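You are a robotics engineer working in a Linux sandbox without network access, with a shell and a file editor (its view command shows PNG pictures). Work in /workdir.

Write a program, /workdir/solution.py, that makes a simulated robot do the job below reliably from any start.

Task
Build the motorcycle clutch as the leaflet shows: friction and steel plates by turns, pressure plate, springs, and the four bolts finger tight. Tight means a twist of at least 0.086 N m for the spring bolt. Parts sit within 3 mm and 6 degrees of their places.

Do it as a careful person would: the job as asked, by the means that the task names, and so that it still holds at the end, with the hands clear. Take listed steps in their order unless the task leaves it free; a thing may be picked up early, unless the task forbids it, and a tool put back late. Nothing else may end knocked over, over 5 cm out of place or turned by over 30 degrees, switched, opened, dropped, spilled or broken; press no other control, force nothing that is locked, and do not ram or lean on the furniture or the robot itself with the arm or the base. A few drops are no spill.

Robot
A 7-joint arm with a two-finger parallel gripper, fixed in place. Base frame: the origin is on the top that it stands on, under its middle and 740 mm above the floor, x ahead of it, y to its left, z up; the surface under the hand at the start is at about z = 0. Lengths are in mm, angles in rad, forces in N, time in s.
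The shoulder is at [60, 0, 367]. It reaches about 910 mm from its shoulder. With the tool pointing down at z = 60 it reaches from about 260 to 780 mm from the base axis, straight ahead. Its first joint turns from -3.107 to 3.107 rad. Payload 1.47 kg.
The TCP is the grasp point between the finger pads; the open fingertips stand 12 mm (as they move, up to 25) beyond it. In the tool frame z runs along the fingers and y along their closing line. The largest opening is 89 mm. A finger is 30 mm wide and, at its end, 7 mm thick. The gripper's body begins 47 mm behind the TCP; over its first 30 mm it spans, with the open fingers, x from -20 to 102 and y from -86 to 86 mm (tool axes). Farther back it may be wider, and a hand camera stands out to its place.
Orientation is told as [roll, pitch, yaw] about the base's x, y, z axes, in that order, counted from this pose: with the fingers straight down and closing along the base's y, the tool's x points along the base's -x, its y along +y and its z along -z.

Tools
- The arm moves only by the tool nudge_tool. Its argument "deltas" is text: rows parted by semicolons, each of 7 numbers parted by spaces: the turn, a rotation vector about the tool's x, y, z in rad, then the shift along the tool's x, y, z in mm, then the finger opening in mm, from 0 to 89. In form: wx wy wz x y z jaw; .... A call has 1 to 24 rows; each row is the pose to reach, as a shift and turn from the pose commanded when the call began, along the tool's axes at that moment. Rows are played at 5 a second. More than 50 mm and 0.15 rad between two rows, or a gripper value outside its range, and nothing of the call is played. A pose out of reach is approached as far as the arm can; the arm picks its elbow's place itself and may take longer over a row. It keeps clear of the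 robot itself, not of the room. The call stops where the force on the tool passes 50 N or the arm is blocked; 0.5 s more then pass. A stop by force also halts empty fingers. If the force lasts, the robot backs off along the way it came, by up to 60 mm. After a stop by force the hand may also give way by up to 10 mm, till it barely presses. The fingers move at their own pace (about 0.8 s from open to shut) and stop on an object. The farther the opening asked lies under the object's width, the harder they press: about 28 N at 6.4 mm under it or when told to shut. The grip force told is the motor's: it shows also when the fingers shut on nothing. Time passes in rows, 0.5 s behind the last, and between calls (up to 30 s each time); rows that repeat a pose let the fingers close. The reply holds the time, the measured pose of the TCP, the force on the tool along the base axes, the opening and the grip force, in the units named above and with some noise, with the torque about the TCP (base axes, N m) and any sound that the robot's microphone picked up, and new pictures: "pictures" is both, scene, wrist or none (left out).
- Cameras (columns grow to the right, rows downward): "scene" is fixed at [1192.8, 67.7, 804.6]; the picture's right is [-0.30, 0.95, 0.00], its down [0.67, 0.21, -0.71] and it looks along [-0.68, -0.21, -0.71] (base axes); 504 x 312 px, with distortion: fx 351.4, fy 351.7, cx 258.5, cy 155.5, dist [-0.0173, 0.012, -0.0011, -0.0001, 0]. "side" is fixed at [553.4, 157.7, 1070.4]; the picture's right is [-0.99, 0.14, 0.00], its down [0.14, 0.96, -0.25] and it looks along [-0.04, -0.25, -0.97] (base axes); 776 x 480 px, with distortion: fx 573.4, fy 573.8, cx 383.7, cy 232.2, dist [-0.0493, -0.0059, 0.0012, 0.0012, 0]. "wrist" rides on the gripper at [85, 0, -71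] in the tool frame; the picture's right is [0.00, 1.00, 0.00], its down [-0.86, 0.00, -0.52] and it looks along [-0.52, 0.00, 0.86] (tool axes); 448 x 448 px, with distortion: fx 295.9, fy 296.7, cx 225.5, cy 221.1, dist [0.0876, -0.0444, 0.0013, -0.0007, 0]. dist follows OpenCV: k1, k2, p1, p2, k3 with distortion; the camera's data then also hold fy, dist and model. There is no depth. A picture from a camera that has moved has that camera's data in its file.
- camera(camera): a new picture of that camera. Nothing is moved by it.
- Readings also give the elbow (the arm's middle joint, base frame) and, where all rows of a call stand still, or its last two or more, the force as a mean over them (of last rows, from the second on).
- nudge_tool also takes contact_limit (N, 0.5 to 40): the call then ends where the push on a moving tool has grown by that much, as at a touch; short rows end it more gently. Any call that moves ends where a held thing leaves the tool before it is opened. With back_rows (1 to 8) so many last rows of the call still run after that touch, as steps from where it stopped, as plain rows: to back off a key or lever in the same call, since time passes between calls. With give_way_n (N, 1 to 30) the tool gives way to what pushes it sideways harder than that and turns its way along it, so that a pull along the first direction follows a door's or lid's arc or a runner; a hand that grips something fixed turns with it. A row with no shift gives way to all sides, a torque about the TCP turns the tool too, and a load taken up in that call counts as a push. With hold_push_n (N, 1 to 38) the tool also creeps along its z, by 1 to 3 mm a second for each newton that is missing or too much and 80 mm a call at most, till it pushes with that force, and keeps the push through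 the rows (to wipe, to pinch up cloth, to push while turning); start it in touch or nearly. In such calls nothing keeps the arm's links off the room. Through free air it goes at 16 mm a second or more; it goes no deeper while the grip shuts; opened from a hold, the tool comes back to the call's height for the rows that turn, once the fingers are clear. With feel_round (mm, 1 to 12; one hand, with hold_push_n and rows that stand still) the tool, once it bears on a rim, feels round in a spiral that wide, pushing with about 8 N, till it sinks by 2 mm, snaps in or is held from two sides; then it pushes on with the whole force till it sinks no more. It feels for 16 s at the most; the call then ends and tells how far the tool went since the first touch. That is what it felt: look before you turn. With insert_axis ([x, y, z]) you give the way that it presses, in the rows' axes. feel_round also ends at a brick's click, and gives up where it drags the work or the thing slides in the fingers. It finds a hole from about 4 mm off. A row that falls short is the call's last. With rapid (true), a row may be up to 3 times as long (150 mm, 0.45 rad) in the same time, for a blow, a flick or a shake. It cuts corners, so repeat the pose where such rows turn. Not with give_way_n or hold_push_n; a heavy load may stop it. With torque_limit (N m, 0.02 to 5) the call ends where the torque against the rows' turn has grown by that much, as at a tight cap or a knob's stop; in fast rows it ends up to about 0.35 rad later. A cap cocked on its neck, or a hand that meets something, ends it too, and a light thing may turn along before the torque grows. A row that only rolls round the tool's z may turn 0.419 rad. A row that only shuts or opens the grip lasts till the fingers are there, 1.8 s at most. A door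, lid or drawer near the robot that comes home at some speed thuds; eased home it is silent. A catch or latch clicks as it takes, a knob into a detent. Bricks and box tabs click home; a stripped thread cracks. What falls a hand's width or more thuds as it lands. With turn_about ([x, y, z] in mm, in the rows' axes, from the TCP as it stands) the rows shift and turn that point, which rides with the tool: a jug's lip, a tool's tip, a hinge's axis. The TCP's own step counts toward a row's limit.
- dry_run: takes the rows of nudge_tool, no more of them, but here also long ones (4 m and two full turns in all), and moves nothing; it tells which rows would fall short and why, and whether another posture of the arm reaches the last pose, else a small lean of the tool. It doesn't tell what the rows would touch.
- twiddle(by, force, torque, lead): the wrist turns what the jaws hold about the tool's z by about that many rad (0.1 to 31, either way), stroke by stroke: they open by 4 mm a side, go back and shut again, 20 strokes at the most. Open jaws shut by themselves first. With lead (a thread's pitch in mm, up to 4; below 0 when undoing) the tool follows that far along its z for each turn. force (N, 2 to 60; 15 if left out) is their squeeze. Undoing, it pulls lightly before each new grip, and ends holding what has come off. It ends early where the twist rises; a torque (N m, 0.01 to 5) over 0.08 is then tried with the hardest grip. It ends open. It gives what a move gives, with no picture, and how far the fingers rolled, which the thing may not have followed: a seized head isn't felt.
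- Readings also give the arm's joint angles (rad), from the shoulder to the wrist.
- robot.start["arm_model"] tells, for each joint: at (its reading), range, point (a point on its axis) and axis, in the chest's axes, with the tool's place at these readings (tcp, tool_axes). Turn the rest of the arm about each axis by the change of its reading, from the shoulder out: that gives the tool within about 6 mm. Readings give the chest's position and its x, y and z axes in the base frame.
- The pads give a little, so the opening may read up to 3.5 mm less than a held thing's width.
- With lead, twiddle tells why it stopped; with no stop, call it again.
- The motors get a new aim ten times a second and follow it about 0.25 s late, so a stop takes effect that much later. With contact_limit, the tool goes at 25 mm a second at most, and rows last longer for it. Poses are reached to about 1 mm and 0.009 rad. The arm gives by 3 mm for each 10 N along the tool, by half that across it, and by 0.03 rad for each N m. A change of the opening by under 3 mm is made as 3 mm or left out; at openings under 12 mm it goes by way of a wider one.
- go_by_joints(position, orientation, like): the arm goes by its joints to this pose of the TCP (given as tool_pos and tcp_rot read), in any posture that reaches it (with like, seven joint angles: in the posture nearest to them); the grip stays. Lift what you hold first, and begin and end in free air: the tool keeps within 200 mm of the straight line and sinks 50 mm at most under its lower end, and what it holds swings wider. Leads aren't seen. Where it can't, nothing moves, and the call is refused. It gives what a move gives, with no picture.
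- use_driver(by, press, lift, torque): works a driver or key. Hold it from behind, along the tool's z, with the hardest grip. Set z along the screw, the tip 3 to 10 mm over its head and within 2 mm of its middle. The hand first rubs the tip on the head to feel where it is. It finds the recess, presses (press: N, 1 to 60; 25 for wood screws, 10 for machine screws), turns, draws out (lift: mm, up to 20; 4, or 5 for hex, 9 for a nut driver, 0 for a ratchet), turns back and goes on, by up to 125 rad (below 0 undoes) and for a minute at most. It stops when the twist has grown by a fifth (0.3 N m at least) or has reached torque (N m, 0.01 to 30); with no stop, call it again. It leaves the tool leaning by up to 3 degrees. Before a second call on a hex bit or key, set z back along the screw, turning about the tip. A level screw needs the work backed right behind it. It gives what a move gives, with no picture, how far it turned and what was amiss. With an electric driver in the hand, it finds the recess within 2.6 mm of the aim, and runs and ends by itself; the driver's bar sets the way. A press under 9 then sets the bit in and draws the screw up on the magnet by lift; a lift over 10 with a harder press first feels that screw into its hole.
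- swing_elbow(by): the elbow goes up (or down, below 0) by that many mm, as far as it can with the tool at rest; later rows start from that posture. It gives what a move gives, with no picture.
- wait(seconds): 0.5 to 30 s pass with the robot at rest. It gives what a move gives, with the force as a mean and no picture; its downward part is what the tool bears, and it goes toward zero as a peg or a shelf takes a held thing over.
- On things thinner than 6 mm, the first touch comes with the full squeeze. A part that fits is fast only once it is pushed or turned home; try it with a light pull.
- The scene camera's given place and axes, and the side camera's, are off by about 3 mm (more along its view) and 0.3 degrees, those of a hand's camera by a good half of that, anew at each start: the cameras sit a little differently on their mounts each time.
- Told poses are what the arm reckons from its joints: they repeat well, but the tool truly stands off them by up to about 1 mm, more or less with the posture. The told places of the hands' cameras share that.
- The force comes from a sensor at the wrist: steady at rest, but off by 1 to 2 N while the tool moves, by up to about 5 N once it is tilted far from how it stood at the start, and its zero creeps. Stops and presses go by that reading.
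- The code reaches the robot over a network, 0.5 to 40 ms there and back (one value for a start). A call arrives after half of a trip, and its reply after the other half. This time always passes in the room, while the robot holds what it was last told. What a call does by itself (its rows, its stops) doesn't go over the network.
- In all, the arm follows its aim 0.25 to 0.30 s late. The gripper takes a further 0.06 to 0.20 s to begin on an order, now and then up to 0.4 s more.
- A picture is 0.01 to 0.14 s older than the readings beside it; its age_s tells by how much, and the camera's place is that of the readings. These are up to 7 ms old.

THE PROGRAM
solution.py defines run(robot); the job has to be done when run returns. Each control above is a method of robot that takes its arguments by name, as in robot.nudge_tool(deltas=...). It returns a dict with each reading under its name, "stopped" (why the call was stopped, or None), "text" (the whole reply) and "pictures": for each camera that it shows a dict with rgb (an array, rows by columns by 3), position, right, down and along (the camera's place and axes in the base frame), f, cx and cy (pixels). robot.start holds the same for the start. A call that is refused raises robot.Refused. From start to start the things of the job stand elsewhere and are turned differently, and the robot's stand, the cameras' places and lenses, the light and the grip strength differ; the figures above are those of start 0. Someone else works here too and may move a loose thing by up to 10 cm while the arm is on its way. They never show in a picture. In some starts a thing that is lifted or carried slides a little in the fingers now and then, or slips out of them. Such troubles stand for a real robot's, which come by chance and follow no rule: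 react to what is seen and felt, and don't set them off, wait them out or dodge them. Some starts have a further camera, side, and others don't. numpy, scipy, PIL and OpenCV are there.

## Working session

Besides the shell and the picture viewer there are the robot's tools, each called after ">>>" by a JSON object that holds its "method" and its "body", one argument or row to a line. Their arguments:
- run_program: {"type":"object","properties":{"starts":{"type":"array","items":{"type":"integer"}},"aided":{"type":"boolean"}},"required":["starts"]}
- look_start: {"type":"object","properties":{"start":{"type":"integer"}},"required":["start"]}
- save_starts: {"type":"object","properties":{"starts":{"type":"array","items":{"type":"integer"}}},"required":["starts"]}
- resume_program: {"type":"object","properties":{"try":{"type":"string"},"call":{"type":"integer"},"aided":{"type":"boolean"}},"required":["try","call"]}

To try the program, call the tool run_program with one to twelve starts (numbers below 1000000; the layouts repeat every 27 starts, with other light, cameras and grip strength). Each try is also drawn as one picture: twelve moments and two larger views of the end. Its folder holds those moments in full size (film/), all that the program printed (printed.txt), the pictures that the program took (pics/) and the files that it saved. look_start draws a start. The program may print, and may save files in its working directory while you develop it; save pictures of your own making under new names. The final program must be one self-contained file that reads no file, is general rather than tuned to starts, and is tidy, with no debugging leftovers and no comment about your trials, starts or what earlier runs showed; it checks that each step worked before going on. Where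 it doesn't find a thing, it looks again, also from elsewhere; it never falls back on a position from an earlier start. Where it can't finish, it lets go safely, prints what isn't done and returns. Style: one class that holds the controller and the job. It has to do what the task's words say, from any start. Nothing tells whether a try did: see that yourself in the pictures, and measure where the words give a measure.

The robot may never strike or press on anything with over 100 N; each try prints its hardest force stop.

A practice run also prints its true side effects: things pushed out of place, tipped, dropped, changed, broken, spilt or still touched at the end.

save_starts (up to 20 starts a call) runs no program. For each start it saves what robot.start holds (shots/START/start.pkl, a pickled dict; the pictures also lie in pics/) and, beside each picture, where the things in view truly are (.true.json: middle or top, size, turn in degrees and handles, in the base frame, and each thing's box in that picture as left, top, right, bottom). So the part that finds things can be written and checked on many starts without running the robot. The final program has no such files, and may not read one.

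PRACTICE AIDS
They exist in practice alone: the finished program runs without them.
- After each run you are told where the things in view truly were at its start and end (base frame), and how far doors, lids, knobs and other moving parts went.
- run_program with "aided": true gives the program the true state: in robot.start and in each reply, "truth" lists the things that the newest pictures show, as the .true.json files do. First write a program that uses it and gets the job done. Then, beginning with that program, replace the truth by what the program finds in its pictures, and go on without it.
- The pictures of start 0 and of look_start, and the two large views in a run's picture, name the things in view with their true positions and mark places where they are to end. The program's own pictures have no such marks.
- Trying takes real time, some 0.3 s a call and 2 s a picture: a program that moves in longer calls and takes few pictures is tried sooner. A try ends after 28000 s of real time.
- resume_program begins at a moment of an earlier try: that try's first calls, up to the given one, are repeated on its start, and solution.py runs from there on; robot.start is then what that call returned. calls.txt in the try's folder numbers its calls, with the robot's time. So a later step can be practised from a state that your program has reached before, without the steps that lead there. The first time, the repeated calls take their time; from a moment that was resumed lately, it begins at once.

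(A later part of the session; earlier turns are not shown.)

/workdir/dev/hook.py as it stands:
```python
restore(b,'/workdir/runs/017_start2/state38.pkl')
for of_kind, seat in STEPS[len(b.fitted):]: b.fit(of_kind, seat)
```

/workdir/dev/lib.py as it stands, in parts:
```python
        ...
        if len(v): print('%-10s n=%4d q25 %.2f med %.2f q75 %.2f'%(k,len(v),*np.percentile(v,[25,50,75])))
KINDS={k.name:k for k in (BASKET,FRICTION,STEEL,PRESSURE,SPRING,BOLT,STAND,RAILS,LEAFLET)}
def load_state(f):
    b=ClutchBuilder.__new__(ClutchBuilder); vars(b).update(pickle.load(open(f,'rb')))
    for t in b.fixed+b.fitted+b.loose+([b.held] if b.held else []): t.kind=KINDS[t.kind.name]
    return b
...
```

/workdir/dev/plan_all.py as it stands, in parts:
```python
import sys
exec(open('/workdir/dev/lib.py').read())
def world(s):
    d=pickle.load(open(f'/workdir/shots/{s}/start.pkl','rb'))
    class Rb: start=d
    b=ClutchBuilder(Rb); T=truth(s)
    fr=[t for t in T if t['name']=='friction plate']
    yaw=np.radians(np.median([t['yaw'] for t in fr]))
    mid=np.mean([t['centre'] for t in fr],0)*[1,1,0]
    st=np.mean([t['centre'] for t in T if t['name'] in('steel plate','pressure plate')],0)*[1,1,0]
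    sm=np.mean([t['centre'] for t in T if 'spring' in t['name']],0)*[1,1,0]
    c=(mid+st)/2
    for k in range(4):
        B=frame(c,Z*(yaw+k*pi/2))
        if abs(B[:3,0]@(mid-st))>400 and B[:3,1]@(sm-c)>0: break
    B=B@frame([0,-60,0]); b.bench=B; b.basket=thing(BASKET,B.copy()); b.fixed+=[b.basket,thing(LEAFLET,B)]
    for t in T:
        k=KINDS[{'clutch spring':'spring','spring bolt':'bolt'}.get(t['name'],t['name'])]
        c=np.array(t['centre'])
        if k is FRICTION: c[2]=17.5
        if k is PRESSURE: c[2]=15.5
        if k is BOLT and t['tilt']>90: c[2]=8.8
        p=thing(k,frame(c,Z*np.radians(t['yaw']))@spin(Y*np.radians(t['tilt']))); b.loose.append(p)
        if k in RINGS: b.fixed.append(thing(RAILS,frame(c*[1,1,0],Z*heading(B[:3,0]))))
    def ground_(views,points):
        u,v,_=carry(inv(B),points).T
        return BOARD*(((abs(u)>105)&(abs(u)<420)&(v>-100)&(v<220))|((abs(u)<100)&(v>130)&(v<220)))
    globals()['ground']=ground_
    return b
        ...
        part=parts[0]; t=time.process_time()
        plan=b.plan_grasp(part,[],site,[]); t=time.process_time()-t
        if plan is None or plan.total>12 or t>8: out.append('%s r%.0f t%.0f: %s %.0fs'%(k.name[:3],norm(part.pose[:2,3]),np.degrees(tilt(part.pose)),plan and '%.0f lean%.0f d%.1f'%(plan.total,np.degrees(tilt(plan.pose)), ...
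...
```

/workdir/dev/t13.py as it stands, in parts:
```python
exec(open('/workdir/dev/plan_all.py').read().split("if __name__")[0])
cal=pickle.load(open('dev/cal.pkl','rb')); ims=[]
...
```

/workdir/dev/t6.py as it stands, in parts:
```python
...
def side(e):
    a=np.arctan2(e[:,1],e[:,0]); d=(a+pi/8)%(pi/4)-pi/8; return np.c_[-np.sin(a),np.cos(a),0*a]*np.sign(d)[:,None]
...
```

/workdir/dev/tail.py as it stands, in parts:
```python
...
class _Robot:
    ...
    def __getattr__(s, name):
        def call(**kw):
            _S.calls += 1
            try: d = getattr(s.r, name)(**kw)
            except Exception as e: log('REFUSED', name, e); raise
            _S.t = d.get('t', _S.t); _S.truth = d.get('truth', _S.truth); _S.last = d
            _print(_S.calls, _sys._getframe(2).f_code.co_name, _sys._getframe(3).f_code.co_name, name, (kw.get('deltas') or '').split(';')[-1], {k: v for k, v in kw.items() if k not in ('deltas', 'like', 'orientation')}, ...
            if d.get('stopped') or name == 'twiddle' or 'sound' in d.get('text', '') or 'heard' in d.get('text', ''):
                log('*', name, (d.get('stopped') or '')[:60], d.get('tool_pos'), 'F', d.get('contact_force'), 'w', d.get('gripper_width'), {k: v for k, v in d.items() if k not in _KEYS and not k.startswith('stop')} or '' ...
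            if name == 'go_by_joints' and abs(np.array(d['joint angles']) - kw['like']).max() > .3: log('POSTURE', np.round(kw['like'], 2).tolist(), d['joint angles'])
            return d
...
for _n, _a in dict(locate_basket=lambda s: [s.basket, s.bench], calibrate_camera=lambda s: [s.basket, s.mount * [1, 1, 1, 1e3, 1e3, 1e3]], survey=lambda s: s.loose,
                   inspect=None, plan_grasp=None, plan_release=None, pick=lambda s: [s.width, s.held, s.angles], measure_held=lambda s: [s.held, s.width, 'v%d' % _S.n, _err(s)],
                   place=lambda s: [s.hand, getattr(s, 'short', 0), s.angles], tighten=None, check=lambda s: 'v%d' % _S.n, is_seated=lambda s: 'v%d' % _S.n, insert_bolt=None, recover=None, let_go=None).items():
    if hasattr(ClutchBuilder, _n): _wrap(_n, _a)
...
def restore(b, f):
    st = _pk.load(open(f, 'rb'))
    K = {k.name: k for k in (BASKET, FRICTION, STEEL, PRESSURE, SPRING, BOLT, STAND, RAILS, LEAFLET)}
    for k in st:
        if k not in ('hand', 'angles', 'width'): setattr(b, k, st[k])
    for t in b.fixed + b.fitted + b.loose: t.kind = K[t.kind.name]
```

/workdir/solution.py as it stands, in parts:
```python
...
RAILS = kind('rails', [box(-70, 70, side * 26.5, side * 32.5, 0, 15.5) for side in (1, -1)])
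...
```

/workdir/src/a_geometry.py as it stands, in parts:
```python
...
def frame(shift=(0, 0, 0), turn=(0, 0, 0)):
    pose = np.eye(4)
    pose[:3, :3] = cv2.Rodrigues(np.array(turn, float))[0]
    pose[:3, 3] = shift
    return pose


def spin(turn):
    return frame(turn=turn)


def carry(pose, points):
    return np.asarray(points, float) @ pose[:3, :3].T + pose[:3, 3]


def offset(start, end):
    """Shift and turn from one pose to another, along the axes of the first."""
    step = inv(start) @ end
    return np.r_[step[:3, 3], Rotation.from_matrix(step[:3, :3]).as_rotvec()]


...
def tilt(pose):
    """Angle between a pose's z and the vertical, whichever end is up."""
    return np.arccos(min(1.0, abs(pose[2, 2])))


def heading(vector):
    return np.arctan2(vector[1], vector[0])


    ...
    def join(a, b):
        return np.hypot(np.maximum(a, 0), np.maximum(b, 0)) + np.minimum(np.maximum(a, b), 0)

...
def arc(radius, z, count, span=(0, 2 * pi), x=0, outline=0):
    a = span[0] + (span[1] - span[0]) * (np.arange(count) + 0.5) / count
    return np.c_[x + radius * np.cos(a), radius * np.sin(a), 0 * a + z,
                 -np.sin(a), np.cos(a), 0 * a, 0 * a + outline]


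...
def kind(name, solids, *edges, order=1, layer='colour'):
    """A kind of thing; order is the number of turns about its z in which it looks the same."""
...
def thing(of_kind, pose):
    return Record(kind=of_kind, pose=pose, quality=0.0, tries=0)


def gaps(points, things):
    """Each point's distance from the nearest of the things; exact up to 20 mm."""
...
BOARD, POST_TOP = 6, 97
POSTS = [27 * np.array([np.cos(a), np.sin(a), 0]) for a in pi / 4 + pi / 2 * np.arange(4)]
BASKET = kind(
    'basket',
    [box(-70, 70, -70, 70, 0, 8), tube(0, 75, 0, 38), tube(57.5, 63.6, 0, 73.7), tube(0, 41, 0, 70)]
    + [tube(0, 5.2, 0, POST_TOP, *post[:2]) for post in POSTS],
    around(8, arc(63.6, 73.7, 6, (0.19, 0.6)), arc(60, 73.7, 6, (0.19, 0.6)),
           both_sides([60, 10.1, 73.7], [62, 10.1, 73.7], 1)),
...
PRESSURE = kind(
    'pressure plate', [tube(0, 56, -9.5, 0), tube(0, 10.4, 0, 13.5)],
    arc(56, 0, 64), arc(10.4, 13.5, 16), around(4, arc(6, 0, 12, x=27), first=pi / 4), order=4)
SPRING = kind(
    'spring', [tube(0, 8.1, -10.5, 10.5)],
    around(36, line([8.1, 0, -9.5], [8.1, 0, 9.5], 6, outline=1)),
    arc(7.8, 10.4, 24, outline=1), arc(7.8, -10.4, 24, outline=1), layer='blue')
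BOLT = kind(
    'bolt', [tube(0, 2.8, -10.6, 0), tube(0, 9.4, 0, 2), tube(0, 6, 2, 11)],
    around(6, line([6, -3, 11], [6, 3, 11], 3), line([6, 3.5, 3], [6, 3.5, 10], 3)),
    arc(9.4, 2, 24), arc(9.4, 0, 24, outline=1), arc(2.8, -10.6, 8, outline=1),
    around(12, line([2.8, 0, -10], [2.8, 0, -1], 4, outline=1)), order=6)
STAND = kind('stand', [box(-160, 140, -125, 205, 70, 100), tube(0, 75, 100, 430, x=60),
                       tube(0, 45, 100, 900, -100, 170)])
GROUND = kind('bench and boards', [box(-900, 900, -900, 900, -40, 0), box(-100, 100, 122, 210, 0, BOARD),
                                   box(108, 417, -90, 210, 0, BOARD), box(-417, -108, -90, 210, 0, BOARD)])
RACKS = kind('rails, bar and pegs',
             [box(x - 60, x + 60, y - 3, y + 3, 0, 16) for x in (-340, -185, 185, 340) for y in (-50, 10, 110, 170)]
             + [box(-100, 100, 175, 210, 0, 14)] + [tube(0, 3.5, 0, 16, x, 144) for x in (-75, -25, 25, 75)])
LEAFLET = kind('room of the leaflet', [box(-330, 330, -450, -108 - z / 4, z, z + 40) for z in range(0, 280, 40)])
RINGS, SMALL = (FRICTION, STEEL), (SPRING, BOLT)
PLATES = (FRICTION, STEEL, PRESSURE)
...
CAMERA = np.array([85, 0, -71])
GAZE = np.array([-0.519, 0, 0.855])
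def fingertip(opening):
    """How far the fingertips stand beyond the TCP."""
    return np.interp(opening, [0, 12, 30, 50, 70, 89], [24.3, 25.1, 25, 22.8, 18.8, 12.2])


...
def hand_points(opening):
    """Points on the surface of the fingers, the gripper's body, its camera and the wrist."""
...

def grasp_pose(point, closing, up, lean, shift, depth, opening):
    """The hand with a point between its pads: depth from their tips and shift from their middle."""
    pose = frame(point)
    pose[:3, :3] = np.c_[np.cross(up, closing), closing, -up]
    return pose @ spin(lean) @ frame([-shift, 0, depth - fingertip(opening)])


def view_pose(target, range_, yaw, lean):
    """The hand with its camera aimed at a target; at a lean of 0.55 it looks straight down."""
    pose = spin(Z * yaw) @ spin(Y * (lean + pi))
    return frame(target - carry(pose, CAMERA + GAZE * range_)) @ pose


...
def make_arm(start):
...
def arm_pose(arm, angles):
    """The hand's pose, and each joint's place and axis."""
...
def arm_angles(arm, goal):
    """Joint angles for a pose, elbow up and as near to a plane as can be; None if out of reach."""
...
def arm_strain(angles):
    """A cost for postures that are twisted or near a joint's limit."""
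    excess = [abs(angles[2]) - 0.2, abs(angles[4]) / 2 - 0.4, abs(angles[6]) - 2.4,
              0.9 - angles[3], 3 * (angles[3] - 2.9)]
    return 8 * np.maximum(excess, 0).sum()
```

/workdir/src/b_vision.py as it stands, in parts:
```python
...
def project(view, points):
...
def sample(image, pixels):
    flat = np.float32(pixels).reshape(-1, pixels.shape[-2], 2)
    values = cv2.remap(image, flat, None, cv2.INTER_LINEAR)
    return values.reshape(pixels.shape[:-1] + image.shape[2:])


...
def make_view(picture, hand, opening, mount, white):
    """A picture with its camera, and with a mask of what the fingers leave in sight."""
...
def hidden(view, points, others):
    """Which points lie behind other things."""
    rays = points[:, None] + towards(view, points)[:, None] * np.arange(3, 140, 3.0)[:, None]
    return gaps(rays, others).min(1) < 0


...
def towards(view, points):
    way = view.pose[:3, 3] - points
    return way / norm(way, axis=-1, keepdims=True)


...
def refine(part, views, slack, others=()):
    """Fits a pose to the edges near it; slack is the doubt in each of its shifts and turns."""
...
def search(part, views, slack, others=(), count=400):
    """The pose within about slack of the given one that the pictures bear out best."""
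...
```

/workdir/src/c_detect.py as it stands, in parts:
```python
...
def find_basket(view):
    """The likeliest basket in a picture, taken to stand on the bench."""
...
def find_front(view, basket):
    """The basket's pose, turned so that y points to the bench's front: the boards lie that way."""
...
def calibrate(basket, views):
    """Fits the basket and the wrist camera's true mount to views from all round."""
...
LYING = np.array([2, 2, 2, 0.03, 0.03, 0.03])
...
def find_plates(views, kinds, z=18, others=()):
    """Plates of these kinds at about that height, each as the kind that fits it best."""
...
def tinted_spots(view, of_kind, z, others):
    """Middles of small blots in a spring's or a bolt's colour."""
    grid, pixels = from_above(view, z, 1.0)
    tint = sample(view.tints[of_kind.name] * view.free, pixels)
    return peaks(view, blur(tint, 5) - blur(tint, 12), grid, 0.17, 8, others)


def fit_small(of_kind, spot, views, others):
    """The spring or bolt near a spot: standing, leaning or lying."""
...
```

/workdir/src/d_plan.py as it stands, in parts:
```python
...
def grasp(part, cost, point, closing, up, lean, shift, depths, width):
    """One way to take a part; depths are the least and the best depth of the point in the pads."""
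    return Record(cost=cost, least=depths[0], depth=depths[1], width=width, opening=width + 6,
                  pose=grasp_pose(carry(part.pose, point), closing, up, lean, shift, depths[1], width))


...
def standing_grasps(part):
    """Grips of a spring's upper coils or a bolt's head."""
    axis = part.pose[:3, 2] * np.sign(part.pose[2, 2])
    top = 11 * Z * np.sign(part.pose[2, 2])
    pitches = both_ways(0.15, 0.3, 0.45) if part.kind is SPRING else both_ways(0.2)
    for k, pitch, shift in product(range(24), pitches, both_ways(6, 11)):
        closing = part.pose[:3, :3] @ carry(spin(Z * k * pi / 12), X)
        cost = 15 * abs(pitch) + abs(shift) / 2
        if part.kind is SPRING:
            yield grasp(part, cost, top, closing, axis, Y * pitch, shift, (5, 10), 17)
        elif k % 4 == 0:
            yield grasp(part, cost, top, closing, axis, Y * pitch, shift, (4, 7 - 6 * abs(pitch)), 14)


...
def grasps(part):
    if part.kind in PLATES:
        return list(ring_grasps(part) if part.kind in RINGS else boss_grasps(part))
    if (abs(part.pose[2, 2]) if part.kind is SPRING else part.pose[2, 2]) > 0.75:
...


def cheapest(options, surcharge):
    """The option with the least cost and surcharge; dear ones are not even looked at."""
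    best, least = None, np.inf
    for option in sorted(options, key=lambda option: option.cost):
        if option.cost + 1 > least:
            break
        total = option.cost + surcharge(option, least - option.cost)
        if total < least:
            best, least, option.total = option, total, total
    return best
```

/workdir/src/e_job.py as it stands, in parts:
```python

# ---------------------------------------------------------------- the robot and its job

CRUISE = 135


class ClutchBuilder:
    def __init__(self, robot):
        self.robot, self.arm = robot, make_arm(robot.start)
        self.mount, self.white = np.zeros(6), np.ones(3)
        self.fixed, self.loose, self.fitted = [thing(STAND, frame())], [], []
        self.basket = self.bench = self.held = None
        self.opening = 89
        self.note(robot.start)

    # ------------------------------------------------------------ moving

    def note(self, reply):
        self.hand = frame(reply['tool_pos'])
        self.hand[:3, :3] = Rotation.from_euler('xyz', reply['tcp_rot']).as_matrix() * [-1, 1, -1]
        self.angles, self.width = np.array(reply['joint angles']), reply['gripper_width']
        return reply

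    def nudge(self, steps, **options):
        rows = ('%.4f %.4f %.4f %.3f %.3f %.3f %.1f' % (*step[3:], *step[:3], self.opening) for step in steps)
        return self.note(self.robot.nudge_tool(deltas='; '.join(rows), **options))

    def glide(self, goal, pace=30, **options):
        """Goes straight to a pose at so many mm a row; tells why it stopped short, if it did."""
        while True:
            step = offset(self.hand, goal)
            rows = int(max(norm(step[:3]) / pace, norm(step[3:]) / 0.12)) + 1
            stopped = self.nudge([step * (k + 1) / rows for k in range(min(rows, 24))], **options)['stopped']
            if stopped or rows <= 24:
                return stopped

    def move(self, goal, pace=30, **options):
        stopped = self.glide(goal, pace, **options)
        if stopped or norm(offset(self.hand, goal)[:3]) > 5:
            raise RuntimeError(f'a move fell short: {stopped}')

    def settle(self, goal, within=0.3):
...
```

```bash
cd /workdir; python3 - <<'E'
p='src/d_plan.py'; s=open(p).read()
s=s.replace("""        elif k % 4 == 0:
            yield grasp(part, cost, top,""","""        elif k % 2 == 0:
            yield grasp(part, cost + k % 4, top,""")
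open(p,'w').write(s)
open('src/e_job.py','w').write('''

# ---------------------------------------------------------------- the robot and its job

CRUISE = 135
STEPS = ([(RINGS[k % 2], frame(Z * (51 + 2.3 * k))) for k in range(7)] + [(PRESSURE, frame(Z * 76))]
         + [(SPRING, frame(POSTS[k] + 87 * Z)) for k in (0, 2, 1, 3)]
         + [(BOLT, frame(POSTS[k] + POST_TOP * Z)) for k in (0, 2, 1, 3)])
HOPS = [0 * Z] + [carry(spin(Z * k * 2.4), X) * 0.62 * np.sqrt(k + 1) for k in range(1, 15)]


class Setback(Exception):
    """A step did not work out."""


def without(things, *left_out):
    return [one for one in things if not any(one is other for other in left_out)]


def place_of(part):
    return part.pose[:3, 3]


class ClutchBuilder:
    def __init__(self, robot):
        self.robot, self.arm = robot, make_arm(robot.start)
        self.mount, self.white = np.zeros(6), np.ones(3)
        self.stand = thing(STAND, frame())
        self.fixed, self.loose, self.fitted = [self.stand], [], []
        self.basket = self.bench = self.held = self.grip = None
        self.opening, self.failed = 89, []
        self.note(robot.start)

    # ------------------------------------------------------------ moving

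    def note(self, reply):
        self.hand = frame(reply['tool_pos'])
        self.hand[:3, :3] = Rotation.from_euler('xyz', reply['tcp_rot']).as_matrix() * [-1, 1, -1]
        self.angles, self.width = np.array(reply['joint angles']), reply['gripper_width']

    def call(self, control, **arguments):
        try:
            reply = getattr(self.robot, control)(**arguments)
        except self.robot.Refused as refusal:
            raise Setback(f'{control} was refused: {refusal}') from None
        self.note(reply)
        if self.held and self.width < 5:
            name, self.held = self.held.kind.name, None
            raise Setback(f'the {name} slipped out of the fingers')
        return reply

    def nudge(self, steps, **options):
        rows = ('%.4f %.4f %.4f %.3f %.3f %.3f %.1f' % (*step[3:], *step[:3], self.opening) for step in steps)
        return self.call('nudge_tool', deltas='; '.join(rows), **options)

    def glide(self, goal, pace=30, **options):
        """Goes straight to a pose at so many mm a row; tells why it stopped short, if it did."""
        step = offset(self.hand, goal)
        rows = min(24, int(max(norm(step[:3]) / pace, norm(step[3:]) / 0.12)) + 1)
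        return self.nudge([step * (k + 1) / rows for k in range(rows)], **options)['stopped']

    def move(self, goal, pace=30, **options):
        stopped = self.glide(goal, pace, **options)
        if stopped or norm(offset(self.hand, goal)[:3]) > 5:
            raise Setback(f'a move fell short: {stopped}')

    def settle(self, goal, within=0.3):
        """Takes up the joints' play till the fingertips are right at a pose."""
        for _ in range(6):
            error = offset(self.hand @ frame(25 * Z), goal @ frame(25 * Z))
            if norm(error[:2]) < within and abs(error[2]) < 0.7 and norm(error[3:]) < 0.015:
                return
            self.move(goal)

    def set_opening(self, opening):
        if opening != self.opening:
            self.opening = opening
            self.nudge([np.zeros(6)] * 4)

    def things(self):
        return self.fixed + self.fitted + self.loose

    def screens(self):
        """What may hide a loose part."""
        return [self.stand, self.basket] + self.fitted if self.basket else []

    def clearance(self, pose, opening, things, held=None):
        """The hand's least distance from things and the bench, with more asked of its upper parts."""
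        points = outline(opening, held)
        margins, points = np.clip(-points[:, 2] / 12, 0, 15), carry(pose, points)
        bench = np.where(margins > 0, points[:, 2] - BOARD, 30)
        return (np.minimum(gaps(points, things), bench) - margins).min()

    def arm_is_clear(self, angles):
        joints = arm_pose(self.arm, angles)[1]
        points = np.vstack([np.linspace(joints[2], joints[4], 7), joints[6]])
        grown = points[:, None] + 60 * np.vstack([np.eye(3), -np.eye(3)])
        return gaps(grown, self.fixed).min() > 0 and grown[..., 2].min() > 30

    def posture(self, pose):
        angles = arm_angles(self.arm, pose)
        return angles if angles is not None and self.arm_is_clear(angles) else None

    def way_up(self, pose, opening, things, held=None):
        """A pose above everything on the bench with a free straight way from this one, or None."""
        rise = CRUISE - carry(pose, outline(opening, held))[:, 2].min()
        if rise <= 0:
            return pose
        outward = (pose[:3, 3] - self.arm.points[0]) * [1, 1, 0]
        outward /= norm(outward)
        back = -pose[:3, 2] / max(-pose[2, 2], 0.6)
        for way in (Z, back * [1, 1, 0] + Z, Z + 0.8 * outward, Z - 0.6 * outward):
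            steps = [frame(way * rise * share) @ pose for share in (0.1, 0.25, 0.45, 0.7, 1)]
            if (all(self.clearance(step, opening, things, held) > 0.5 for step in steps)
                    and self.posture(steps[-1]) is not None):
                return steps[-1]
        return None

    def swing(self, goal):
        """Goes by the joints between two poses in free air, over a higher one if need be."""
        end = self.posture(goal)
        if end is None:
            raise Setback('a pose is out of reach')
        middles = [(self.angles + end) / 2 - [0, lift, 0, 0, 0, 0, 0] for lift in (0.15, 0.3, 0.5)]
        for stops in [[end]] + [[middle, end] for middle in middles]:
            way = np.vstack([np.linspace(a, b, 14)[1:-1] for a, b in zip([self.angles] + stops, stops)])
            if all(self.clearance(arm_pose(self.arm, step)[0], self.width, self.fixed, self.held) > 3
                   and self.arm_is_clear(step) for step in way):
                break
        for angles in stops:
            pose = goal if angles is end else arm_pose(self.arm, angles)[0]
            turn = Rotation.from_matrix(pose[:3, :3] * [-1, 1, -1]).as_euler('xyz')
            stopped = self.call('go_by_joints', position=pose[:3, 3].tolist(), orientation=turn.tolist(),
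                                like=angles.tolist())['stopped']
            if stopped:
                raise Setback(f'a move fell short: {stopped}')

    def rise(self):
        """Takes the hand up into free air."""
        pose = self.way_up(self.hand, self.width, self.things(), self.held)
        if pose is not self.hand:
            self.move(frame(Z * 100) @ self.hand if pose is None else pose)

    def travel(self, goal):
        """Goes up, over and down to a pose."""
        above = self.way_up(goal, self.width, self.things(), self.held)
        if above is None:
            raise Setback('there is no free way')
        self.rise()
        self.swing(above)
        if above is not goal:
            self.move(goal)

    def awkwardness(self, pose):
        """How far the hand is turned from its easiest way, with its camera on the far side."""
        azimuth = heading(pose[:3, 3] - self.arm.points[0])
        return abs((heading(pose[:3, 1]) - azimuth + 3 * pi / 2) % (2 * pi) - pi)

    # ------------------------------------------------------------ looking

    def look(self):
        reply = self.nudge([np.zeros(6)], pictures='wrist')
        return make_view(reply['pictures']['wrist'], self.hand, self.width, self.mount, self.white)

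    def look_at(self, target, range_, slant, unlike=(), yaws=np.arange(12) * pi / 6):
        """Takes a picture of a spot, slanted by about that much and from a side unlike earlier views."""
        things, options = self.things(), []
        for yaw, lean in product(yaws, (-0.15, 0.1, 0.3, 0.55, 0.7, 0.85, 1.0)):
            pose = view_pose(target, range_, yaw, lean)
            gaze = pose[:3, :3] @ GAZE
            cost = 10 * abs(abs(lean - 0.55) - slant) + norm(offset(self.hand, pose)[3:]) + 2 * abs(lean)
            cost += sum(30 * max(0, 0.75 - norm(gaze + towards(view, target))) for view in unlike)
            options.append(Record(pose=pose, cost=cost))

        def surcharge(option, _):
            eye = Record(pose=option.pose @ frame(CAMERA))
            blind = hidden(eye, target + 14 * np.array([X, -X, Y, -Y]), self.screens()).mean()
            angles = self.posture(option.pose) if self.clearance(option.pose, 89, things) > 4 else None
            if angles is None or self.way_up(option.pose, 89, things) is None:
                return np.inf
            return 25 * blind + arm_strain(angles)

        option = cheapest(options, surcharge)
        if option is None:
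            raise Setback('there is no place to look from')
        self.rise()
        self.set_opening(89)
        self.travel(option.pose)
        return self.look()

    def locate_basket(self):
        """Finds the basket from high above, and with it the boards and racks that surround it."""
        self.move(frame(Z * max(0, 400 - self.hand[2, 3])) @ self.hand)
        for reach, azimuth in product((520, 700), (0, -0.5, 0.5)):
            basket = find_basket(self.look_at(carry(spin(Z * azimuth), X * reach), 560, 0, yaws=[azimuth + pi]))
            if basket and basket.quality > 0.3:
                view = self.look_at(place_of(basket), 520, 0)
                basket = find_basket(view)
                if basket and basket.quality > 0.35:
                    break
        else:
            raise Setback('the basket is not to be seen')
        hub = np.median(sample(view.rgb, project(view, carry(basket.pose, arc(16, 70, 24)[:, :3]))), 0)
        self.white = self.white * hub / hub[1]
        view = self.look()
        self.basket, self.bench = basket, thing(GROUND, find_front(view, basket))
        self.fixed += [basket, thing(LEAFLET, self.bench.pose)]
        return view

    def feel_height(self, azimuth):
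        """Touches a post with the shut fingers, which ties what is seen to the fingertips."""
        self.set_opening(0)
        top = carry(self.basket.pose, POSTS[0] + POST_TOP * Z)
        pose = grasp_pose(top, carry(spin(Z * azimuth), -Y), Z, 0 * Z, 0, -8, 0)
        self.travel(pose)
        if not self.glide(frame(-14 * Z) @ pose, 1, contact_limit=1.5):
            raise Setback('the basket is not to be felt')
        self.basket.pose[2, 3] = self.hand[2, 3] - fingertip(0) - POST_TOP
        self.move(frame(35 * Z) @ pose)
        self.set_opening(89)

    def calibrate_camera(self, first):
        views, spot = [first], place_of(self.basket) + 60 * Z
        azimuth = heading(spot - self.arm.points[0])
        self.feel_height(azimuth)
        for turn, lean, range_ in ((0, 0.5, 260), (0, 0.05, 180), (1.4, 0.1, 195), (2.6, 0, 210),
                                   (-1.4, 0.1, 195), (-2.6, 0, 210)):
            pose = view_pose(spot, range_, azimuth + pi + turn, lean)
            if self.posture(pose) is not None and self.clearance(pose, 89, self.fixed) > 4:
                self.travel(pose)
                views.append(self.look())
        basket, self.mount = calibrate(self.basket, views)
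        if basket.quality < 0.45:
            raise Setback('the views of the basket do not agree')
        self.bench.pose = basket.pose @ spin(Z * offset(self.basket.pose, self.bench.pose)[5])
        self.basket.pose = basket.pose
        self.fixed.append(thing(RACKS, self.bench.pose))

    def survey(self, kinds, wide=False):
        """Looks over the bench and notes the loose parts of these kinds."""
        if kinds is PLATES:
            spots, range_ = [(-260, 60), (260, 60)], 400
        else:
            spots, range_ = [(-110, 180), (110, 180)], 300
        if wide:
            spots = list(product((-330, -110, 110, 330), (-40, 180)))
        self.loose = [part for part in self.loose if part.kind not in kinds]
        for spot in spots:
            self.take_stock([self.look_at(carry(self.bench.pose, [*spot, 10]), range_, 0.3 * wide)], kinds)

    def take_stock(self, views, kinds):
        """Adds the loose parts in some views to those that are known."""
        others = self.screens()
        if kinds is PLATES:
            found = [part for part in find_plates(views, PLATES, 18, others) if part.quality > 0.27]
        else:
            found = [fit_small(of_kind, spot, views, others)
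                     for of_kind in kinds for spot in tinted_spots(views[0], of_kind, 14, others)
                     if self.on_bench(spot)]
            found = [part for part in found if part.quality > 0.17]
        for part in found:
            same = [known for known in self.loose if norm((known.pose - part.pose)[:2, 3]) < 14]
            if all(part.quality > known.quality for known in same):
                self.loose = without(self.loose, *same) + [part]

    def on_bench(self, spot):
        along, out, _ = carry(inv(self.bench.pose), spot)
        plates = [part.pose[:2, 3] for part in self.loose if part.kind in PLATES]
        return abs(along) < 480 and -130 < out < 270 and all(norm(spot[:2] - middle) > 66 for middle in plates)

    def inspect(self, part):
        """Looks closely at a known part and at what is around it; None if it is not there."""
        spot, small, others = place_of(part), part.kind in SMALL, self.screens()
        views = [self.look_at(spot, 190 if small else 260, 0.45 if small else 0.2)]
        self.loose = without(self.loose, part)
        if small:
            views.append(self.look_at(spot, 190, 0.45, views))
            self.loose = [other for other in self.loose if other.kind in PLATES or norm(place_of(other) - spot) > 55]
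            for of_kind in SMALL:
                for blot in (blot for view in views for blot in tinted_spots(view, of_kind, spot[2], others)):
                    if norm(blot - spot) < 60 and gaps(blot[None], self.loose)[0] > 3:
                        found = fit_small(of_kind, blot, views, others)
                        if found.quality > 0.22 and gaps(found.pose[None, :3, 3], self.loose)[0] > 0:
                            self.loose.append(found)
        else:
            found = refine(search(part, views, [8, 8, 6, 0.1, 0.1, 0.15], others), views, LYING, others)
            if found.quality > 0.3:
                self.loose.append(found)
        found = [other for other in self.loose if other.kind is part.kind and norm(place_of(other) - spot) < 25]
        return min(found, key=lambda other: norm(place_of(other) - spot), default=None)

    def find(self, of_kind):
        """The next loose part of a kind, freshly seen."""
        kinds = SMALL if of_kind in SMALL else PLATES
        for wide in (None, False, True):
            if wide is not None:
                self.survey(kinds, wide)
            known = [part for part in self.loose if part.kind is of_kind]
            for part in sorted(known, key=lambda part: -part.quality):
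                part = self.inspect(part)
                if part:
                    return part
        raise Setback(f'no {of_kind.name} is to be seen')

    # ------------------------------------------------------------ planning

    def plan_release(self, held, width, seat, budget=np.inf):
        """Where the hand lets a part go into its seat, as low as the fingers have room."""
        of_kind, things = held.kind, self.fixed + self.fitted
        turns = of_kind.order if of_kind in PLATES else 24
        lowest, highest = {'pressure plate': (88, 102), 'spring': (89, 103), 'bolt': (103.5, 104)}.get(of_kind.name, (74, 92))
        rises = np.arange(lowest, highest, 1.5) - seat[2, 3]
        flips = (0, pi) if of_kind is SPRING else (pi * (of_kind in RINGS and held.pose[2, 2] > 0),)
        options = []
        for k, flip in product(range(turns), flips):
            turned = seat @ spin(Z * 2 * pi * k / turns) @ spin(X * flip)
            pose = self.basket.pose @ turned @ inv(held.pose)
            if pose[2, 2] < -0.25:
                options.append(Record(cost=1.5 * self.awkwardness(pose), seat=turned, pose=pose))

        def surcharge(option, _):
            if option.cost > budget:
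                return np.inf
            for rise in rises:
                pose = frame(Z * rise) @ option.pose
                room = min(self.clearance(pose, opening, things) for opening in (width, width + 7))
                if room > 0.8:
                    break
            else:
                return np.inf
            angles, option.rise = self.posture(pose), rise
            if angles is None or self.way_up(frame(Z * (125 - seat[2, 3])) @ option.pose, width, things) is None:
                return np.inf
            return arm_strain(angles) + (rise - rises[0]) / 3 + max(0, 2.5 - room)

        return cheapest(options, surcharge)

    def plan_grasp(self, part, seat=None):
        """The best way to take a part; given a seat, one that also lets it be set there."""
        things, options = without(self.things(), part), grasps(part)
        for option in options:
            option.cost += self.awkwardness(option.pose)
            option.cost += sum(8 for pose in self.failed if norm(offset(pose, option.pose) / [30, 30, 30, .5, .5, .5]) < 1)

        def surcharge(option, budget):
            if self.posture(option.pose) is None:
                return np.inf
            backs = np.arange(0, option.depth - option.least + 0.1, 0.5)
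            tips = np.vstack([outline(opening) for opening in (option.opening, option.width)])
            tips = tips[tips[:, 2] > 12] - backs[:, None, None] * Z
            free = gaps(carry(option.pose, tips), [self.bench]).min(1)
            if free[-1] < 0:
                return np.inf
            back = backs[np.argmax(free >= 0)]
            pose = option.pose = option.pose @ frame(-Z * back)
            option.touch, option.depth = free[0] < 1, option.depth - back
            room = min(self.clearance(pose @ frame(-Z * out), option.opening, things) for out in (0, 12, 30, 60))
            cost = back + 1.5 * max(0, 4 - room)
            if room < 0.5 or cost > budget:
                return np.inf
            held, angles = thing(part.kind, inv(pose) @ part.pose), self.posture(pose)
            if (angles is None or self.way_up(pose @ frame(-Z * 60), option.opening, things) is None
                    or self.way_up(frame(Z * 16) @ pose, option.width, things, held) is None):
                return np.inf
            cost += arm_strain(angles)
            if seat is None:
                return cost
            release = self.plan_release(held, option.width, seat, 2 * (budget - cost))
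            return cost + release.total / 2 if release else np.inf

        return cheapest(options, surcharge)

    # ------------------------------------------------------------ handling

    def pick(self, part, plan):
        """Closes in on a part by sight, grips it and lifts it."""
        self.failed.append(plan.pose)
        hold, others = inv(plan.pose) @ part.pose, self.screens()
        self.rise()
        self.set_opening(plan.opening)
        self.travel(plan.pose @ frame(-Z * 60))
        for back in (25, 8):
            view = self.look()
            seen = search(part, [view], [2.5, 2.5, 2.5, 0, 0, 0], others)
            seen = refine(seen, [view], [1, 1, 1, 0.01, 0.01, 0.02], others)
            if seen.quality < 0.15:
                raise Setback(f'the {part.kind.name} has moved')
            part.pose = seen.pose
            goal = frame((part.pose - plan.pose @ hold)[:3, 3]) @ plan.pose
            self.move(goal @ frame(-Z * back), 15, contact_limit=6)
        self.settle(goal @ frame(-Z * 8), 0.5)
        self.glide(goal @ frame(Z * 2 * plan.touch), 1.5, contact_limit=2)
        held, self.grip = thing(part.kind, inv(self.hand) @ part.pose), self.hand
        held.pose[1, 3] = hold[1, 3]
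        self.set_opening(0)
        if abs(self.width - plan.width) > 3:
            raise Setback(f'the fingers missed the {part.kind.name}')
        self.held, self.loose = held, without(self.loose, part)
        self.move(frame(Z * 16) @ self.hand, 8)

    def measure_held(self, view):
        """Finds the part in the fingers, where it may have slid."""
        part = thing(self.held.kind, view.hand @ self.held.pose)
        seen = refine(search(part, [view], [3, 3, 3, 0.06, 0.06, 0.06]), [view], [1, 1, 1, 0.03, 0.03, 0.03])
        self.held = thing(seen.kind, inv(view.hand) @ seen.pose)
        self.held.quality = seen.quality
        return seen

    def sight_basket(self, view, *others):
        """The basket's pose as it seems from the arm's present posture."""
        return refine(self.basket, [view], [1.5, 1.5, 1, 0.001, 0.001, 0.005], self.fitted + list(others)).pose

    def aim(self, seat):
        """Sights the held part and the basket in one picture; gives the hand's pose with the part seated."""
        view = self.look()
        part = self.measure_held(view)
        return self.sight_basket(view, part) @ seat @ inv(self.held.pose)

    def release(self):
        self.held = None
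        self.set_opening(self.width + 7)
        self.move(self.hand @ frame(-Z * 12), 6)
        self.move(frame(Z * 20) @ self.hand, 10)

    def place(self, seat):
        """Brings the held part over its seat, lowers it as far as the fingers can go and lets it go."""
        of_kind = self.held.kind
        self.measure_held(self.look())
        plan = self.plan_release(self.held, self.width, seat)
        if plan is None:
            raise Setback(f'the {of_kind.name} cannot be set in as it is held')
        above = POST_TOP - seat[2, 3] - of_kind.solids[:, 6].min()
        self.travel(frame(Z * (above + 22)) @ plan.pose)
        self.move(frame(Z * (above + 5)) @ self.aim(plan.seat), 10, contact_limit=5)
        goal = self.aim(plan.seat)
        if of_kind in RINGS:
            self.move(frame(Z * (plan.rise + 6)) @ goal, 5, contact_limit=4)
            self.settle(frame(Z * (plan.rise + 5)) @ goal)
            self.glide(frame(Z * plan.rise) @ goal, 2, contact_limit=3)
        else:
            self.feel_in(goal, above, plan.rise - 2 * (of_kind is BOLT))
        self.release()

    def feel_in(self, goal, above, rise):
        """Lowers the held part onto the posts; where it meets a rim, tries again a little to the side."""
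        for hop in HOPS:
            pose = frame(hop) @ goal
            self.settle(frame(Z * (above + 2)) @ pose)
            self.glide(frame(Z * rise) @ pose, 1.5, contact_limit=2.5)
            if (self.hand - goal)[2, 3] < above - 2:
                return
            self.move(frame(Z * 3) @ self.hand)
        raise Setback(f'the {self.held.kind.name} does not go in')

    def set_down(self):
        """Lays the held part on a free place of the boards, the way it was taken up."""
        of_kind, things = self.held.kind, self.things()
        rows, level = ((140, -20), 16) if of_kind in RINGS else ((60,), BOARD)
        options = []
        for along, out, k in product((-340, -260, -185, 185, 260, 340), rows, range(12)):
            pose = spin(Z * k * pi / 6) @ self.grip
            part = pose @ self.held.pose
            lowest = carry(pose, outline(self.width, self.held))[:, 2].min()
            pose = frame([*(carry(self.bench.pose, [along, out, 0]) - part[:3, 3])[:2], level + 5 - lowest]) @ pose
            options.append(Record(pose=pose, cost=self.awkwardness(pose) + abs(norm(pose[:2, 3]) - 500) / 40))

        def surcharge(option, _):
            angles = self.posture(option.pose)
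            crowd = [norm(place_of(part) - (option.pose @ self.held.pose)[:3, 3]) for part in self.loose]
            if angles is None or self.way_up(option.pose, self.width, things, self.held) is None:
                return np.inf
            return arm_strain(angles) + sum(max(0, 130 - span) for span in crowd)

        self.travel(cheapest(options, surcharge).pose)
        self.glide(frame(-Z * 16) @ self.hand, 1.5, contact_limit=2)
        self.loose.append(thing(of_kind, self.hand @ self.held.pose))
        self.release()

    def tighten(self, seat):
        """Takes the bolt that stands in a post by its head and turns it down finger tight."""
        bolt = thing(BOLT, self.basket.pose @ seat @ frame(6.5 * Z))
        way = carry(spin(Z * heading(place_of(bolt) - self.arm.points[0])), -Y)
        pose = grasp_pose(place_of(bolt) + 11 * Z, way, Z, 0 * Z, 0, 6, 14)
        self.rise()
        self.set_opening(24)
        self.travel(frame(Z * 25) @ pose)
        view = self.look()
        pose = self.sight_basket(view, bolt) @ inv(self.basket.pose) @ pose
        self.settle(frame(Z * 12) @ pose)
        self.move(pose, 3, contact_limit=3)
        for _ in range(5):
            if self.call('twiddle', by=31, force=15, torque=0.12, lead=1.0)['stopped']:
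                break
        self.opening = self.width
        self.move(frame(Z * 30) @ self.hand, 10)

    def fit(self, of_kind, seat):
        self.failed = []
        while True:
            part = self.find(of_kind)
            plan = self.plan_grasp(part, seat)
            if plan:
                break
            self.pick(part, self.plan_grasp(part))
            self.set_down()
        self.pick(part, plan)
        self.place(seat)
        if of_kind is BOLT:
            self.tighten(seat)
        self.fitted.append(thing(of_kind, self.basket.pose @ seat))
        self.check(of_kind, seat)

    def check(self, of_kind, seat):
        view = self.look_at(place_of(self.basket) + 70 * Z, 220, 0.3)

    def build(self):
        self.calibrate_camera(self.locate_basket())
        self.survey(PLATES)
        self.survey(SMALL)
        for of_kind, seat in STEPS:
            self.fit(of_kind, seat)


def run(robot):
    ClutchBuilder(robot).build()
''')
p='src/a_geometry.py'; s=open(p).read()
s=s.replace('''def grasp_pose(''','''def outline(opening, held=None):
    """The hand's points, with those of the part that it holds."""
    points = hand_points(round(opening))
    return np.vstack([points, carry(held.pose, held.kind.edges[::3, :3])]) if held else points


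def grasp_pose(''')
open(p,'w').write(s)
for p in ('dev/tail.py','dev/lib.py'):
    s=open(p).read()
    s=s.replace("STAND, RAILS, LEAFLET","STAND, RACKS, GROUND, LEAFLET").replace("STAND,RAILS,LEAFLET","STAND,RACKS,GROUND,LEAFLET")
    s=s.replace("for t in b.fixed + b.fitted + b.loose:","for t in b.fixed + b.fitted + b.loose + [b.bench]:").replace("for t in b.fixed+b.fitted+b.loose+","for t in b.fixed+b.fitted+b.loose+[b.bench]+")
    s=s.replace("insert_bolt=None,","feel_in=lambda s: s.hand, set_down=lambda s: s.hand, release=None,").replace("release=None,","").replace("plan_ pick","plan_release=None, pick")
    s=s.replace("_sys._getframe(2).f_code.co_name, _sys._getframe(3).f_code.co_name, name","_sys._getframe(3).f_code.co_name, _sys._getframe(4).f_code.co_name, name")
    open(p,'w').write(s)
p='dev/plan_all.py'; s=open(p).read()
s=s.replace("b.bench=B; b.basket=thing(BASKET,B.copy()); b.fixed+=[b.basket,thing(LEAFLET,B)]","b.bench=thing(GROUND,B); b.basket=thing(BASKET,B.copy()); b.fixed+=[b.basket,thing(LEAFLET,B),thing(RACKS,B)]")
s=s.replace("""    c=(mid+st)/2
""","""    st=np.mean([t['centre'] for t in T if t['name'] in('steel plate',)],0)*[1,1,0]; c=mid
""").replace("if abs(B[:3,0]@(mid-st))>400 and B[:3,1]@(sm-c)>0: break","if B[:3,0]@(mid-st)>400: break").replace("frame([0,-60,0])","frame([-262.5,-60,0])")
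s=s.replace("        if k in RINGS: b.fixed.append(thing(RAILS,frame(c*[1,1,0],Z*heading(B[:3,0]))))\n","")
a=s.index("    def ground_"); e=s.index("    return b")
s=s[:a]+s[e:]
s=s.replace("p=thing(k,frame(c,Z*np.radians(t['yaw']))@spin(Y*np.radians(t['tilt'])))","""a=np.radians(t['yaw'])+pi/2*(k is SPRING)
        if k is BOLT and t['tilt']>90: a=heading(B[:3,1])+.1
        p=thing(k,frame(c,Z*a)@spin(Y*np.radians(t['tilt'])))""")
s=s.replace("plan=b.plan_grasp(part,[],site,[]); t=time.process_time()-t","plan=b.plan_grasp(part,seat); t=time.process_time()-t\n        if plan is None: pl=b.plan_grasp(part); out.append('RELOC '+str(pl and '%.0f lean%.0f d%.1f w%d'%(pl.total,np.degrees(tilt(pl.pose)),pl.depth,pl.width)))")
s=s.replace("or t>8:","or t>8 or tilt(part.pose)>.3:")
open(p,'w').write(s)
E
grep -n "plan_release" dev/tail.py | cut -c1-200; rm dev/hook.py; dev/mk
(python3 dev/plan_all.py $(seq 0 2 26) > /tmp/pa0.txt 2>&1 &) ; timeout 570 python3 dev/plan_all.py $(seq 1 2 26) > /tmp/pa1.txt 2>&1; sleep 20; cat /tmp/pa0.txt /tmp/pa1.txt
```

```text
42:        if name == 'plan_release' and _sys._getframe(1).f_code.co_name == 'surcharge': return r
58:                   inspect=None, plan_grasp=None, plan_release=None, pick=lambda s: [s.width, s.held, s.angles], measure_held=lambda s: [s.held, s.width, 'v%d' % _S.n, _err(s)],
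0 basket r509 fri r876 t0: 14 lean14 d6.6 1s | spr r522 t90: 9 lean26 d4.0 7s
2 basket r509 fri r876 t0: 14 lean14 d6.6 1s
4 basket r523 fri r888 t0: 17 lean17 d5.7 1s | spr r625 t90: 7 lean34 d6.0 7s | spr r555 t90: 12 lean34 d2.5 6s | RELOC 9 lean0 d2.0 w17 | spr r480 t90: None 8s | bol r592 t69: 6 lean43 d6.0 1s
6 basket r523 fri r888 t0: 17 lean17 d5.7 1s
8 basket r556 ste r880 t0: 13 lean14 d6.1 1s | pre r891 t0: 12 lean40 d0.0 0s
10 basket r490 spr r601 t90: 6 lean43 d6.0 2s | spr r472 t90: 9 lean43 d6.0 9s
12 basket r507 fri r876 t0: 14 lean14 d6.6 1s
14 basket r524 fri r888 t0: 17 lean17 d5.7 1s
16 basket r523 fri r888 t0: 17 lean17 d5.7 1s
18 basket r523 fri r888 t0: 17 lean17 d5.7 1s
20 basket r489 RELOC 5 lean26 d6.0 w19 | bol r713 t70: None 4s
22 basket r510 spr r550 t90: 10 lean26 d4.0 10s | spr r476 t90: 10 lean34 d2.5 5s | RELOC 4 lean43 d6.0 w19 | bol r577 t69: None 6s
1 basket r556 ste r873 t0: 16 lean17 d5.5 1s | RELOC 5 lean43 d6.0 w19 | bol r513 t69: None 6s
3 basket r510 spr r431 t90: 11 lean17 d2.0 4s
5 basket r490 spr r584 t90: 8 lean34 d6.0 8s
7 basket r464 
9 basket r509 fri r876 t0: 14 lean14 d6.6 1s
11 basket r523 fri r888 t0: 17 lean17 d5.7 1s | spr r626 t90: 6 lean43 d6.0 4s | spr r504 t90: 8 lean52 d6.0 7s
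13 basket r523 fri r888 t0: 17 lean17 d5.7 1s
15 basket r523 fri r888 t0: 17 lean17 d5.7 1s | spr r501 t90: 7 lean43 d6.0 6s
17 basket r464 spr r574 t90: 8 lean26 d6.0 6s
19 basket r509 fri r876 t0: 14 lean14 d6.6 1s
21 basket r523 fri r888 t0: 17 lean17 d5.7 1s
23 basket r523 fri r888 t0: 17 lean17 d5.7 1s | bol r541 t69: 8 lean60 d6.0 2s
25 basket r510 
```

>>> {"method": "run_program", "body": {
  "starts": [2,7],
  "aided": true
}}

```text
start 2: the program ran to its end; ended at 444 s after 327 calls; force stops 0; side effects: cl spring1 is still touched; picture: runs/019_start2/film.png
truly, at the start (base frame, mm): friction plate middle [709.0, -204.0, 18.0], turned 135.0 degrees; steel plate middle [447.0, 67.0, 17.0], turned 137.0 degrees; friction plate middle [595.0, -317.0, 18.0], turned 135.0 degrees; steel plate middle [329.0, -44.0, 17.0], turned 133.0 degrees; friction plate middle [818.0, -313.0, 18.0], turned 135.0 degrees; steel plate middle [337.0, 168.0, 17.0], turned 135.0 degrees; friction plate middle [705.0, -426.0, 18.0], turned 135.0 degrees; pressure plate middle [233.0, 64.0, 18.0], turned 139.0 degrees; clutch spring middle [581.0, -149.0, 11.0], turned -159.0 degrees; clutch spring middle [607.0, -99.0, 17.0], turned 121.0 degrees; clutch spring middle [566.0, -111.0, 11.0], turned -35.0 degrees; clutch spring middle [512.0, -4.0, 17.0], turned -103.0 degrees; spring bolt middle [697.0, -74.0, 11.0], turned 16.0 degrees; spring bolt middle [651.0, -21.0, 11.0], turned 89.0 degrees; spring bolt middle [581.0, -42.0, 17.0], turned -2.0 degrees; spring bolt middle [589.0, 47.0, 11.0], turned -61.0 degrees
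truly, at the end (base frame, mm): friction plate middle [479.0, -171.0, 51.0], turned 45.0 degrees; steel plate middle [480.0, -171.0, 58.0], turned 45.0 degrees; friction plate middle [479.0, -171.0, 65.0], turned 45.0 degrees; steel plate middle [479.0, -172.0, 63.0], turned 46.0 degrees; friction plate middle [479.0, -172.0, 55.0], turned 45.0 degrees; steel plate middle [478.0, -172.0, 53.0], turned 45.0 degrees; friction plate middle [479.0, -172.0, 60.0], turned 45.0 degrees; pressure plate middle [476.0, -171.0, 103.0], turned 50.0 degrees; clutch spring middle [581.0, -149.0, 11.0], turned -159.0 degrees; clutch spring middle [450.0, -172.0, 112.0], turned 154.0 degrees; clutch spring middle [566.0, -111.0, 11.0], turned -35.0 degrees; clutch spring middle [512.0, -4.0, 17.0], turned -103.0 degrees; spring bolt middle [697.0, -74.0, 11.0], turned 16.0 degrees; spring bolt middle [651.0, -21.0, 11.0], turned 89.0 degrees; spring bolt middle [581.0, -42.0, 17.0], turned -2.0 degrees; spring bolt middle [589.0, 47.0, 11.0], turned -61.0 degrees
CRASH  stopped in row 2: the force on the tool changed by as much as was asked; the commanded pose now lies on the row's line, as far along as the tool got

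fitted 8 real 324

start 7: the program ran to its end; ended at 372 s after 265 calls; force stops 0; side effects: none; picture: runs/019_start7/film.png
truly, at the start (base frame, mm): friction plate middle [673.0, -168.0, 18.0], turned 135.0 degrees; steel plate middle [405.0, 97.0, 17.0], turned 138.0 degrees; friction plate middle [560.0, -281.0, 18.0], turned 135.0 degrees; steel plate middle [296.0, -14.0, 17.0], turned 139.0 degrees; friction plate middle [783.0, -278.0, 18.0], turned 135.0 degrees; steel plate middle [302.0, 203.0, 17.0], turned 135.0 degrees; friction plate middle [670.0, -391.0, 18.0], turned 135.0 degrees; pressure plate middle [201.0, 97.0, 18.0], turned 133.0 degrees; clutch spring middle [566.0, -127.0, 11.0], turned 48.0 degrees; clutch spring middle [526.0, -79.0, 11.0], turned 32.0 degrees; clutch spring middle [490.0, -53.0, 11.0], turned 24.0 degrees; clutch spring middle [476.0, -16.0, 11.0], turned -108.0 degrees; spring bolt middle [665.0, -45.0, 11.0], turned 96.0 degrees; spring bolt middle [637.0, -2.0, 11.0], turned -161.0 degrees; spring bolt middle [561.0, 17.0, 14.0], turned 135.0 degrees; spring bolt middle [577.0, 80.0, 11.0], turned -115.0 degrees
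truly, at the end (base frame, mm): friction plate middle [444.0, -137.0, 51.0], turned 45.0 degrees; steel plate middle [444.0, -137.0, 58.0], turned 45.0 degrees; friction plate middle [443.0, -136.0, 60.0], turned 46.0 degrees; steel plate middle [443.0, -136.0, 63.0], turned 46.0 degrees; friction plate middle [444.0, -137.0, 55.0], turned 44.0 degrees; steel plate middle [444.0, -137.0, 53.0], turned 44.0 degrees; friction plate middle [444.0, -136.0, 65.0], turned 45.0 degrees; pressure plate middle [201.0, 97.0, 18.0], turned 133.0 degrees; clutch spring middle [566.0, -127.0, 11.0], turned 48.0 degrees; clutch spring middle [526.0, -79.0, 11.0], turned 32.0 degrees; clutch spring middle [490.0, -53.0, 11.0], turned 24.0 degrees; clutch spring middle [476.0, -16.0, 11.0], turned -108.0 degrees; spring bolt middle [665.0, -45.0, 11.0], turned 96.0 degrees; spring bolt middle [637.0, -2.0, 11.0], turned -161.0 degrees; spring bolt middle [561.0, 17.0, 14.0], turned 135.0 degrees; spring bolt middle [577.0, 80.0, 11.0], turned -115.0 degrees
CRASH .py", line 1038, in pick
    self.failed.append(plan.pose)
                       ^^^^^^^^^
AttributeError: 'NoneType' object has no attribute 'pose'

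fitted 7 real 283
```

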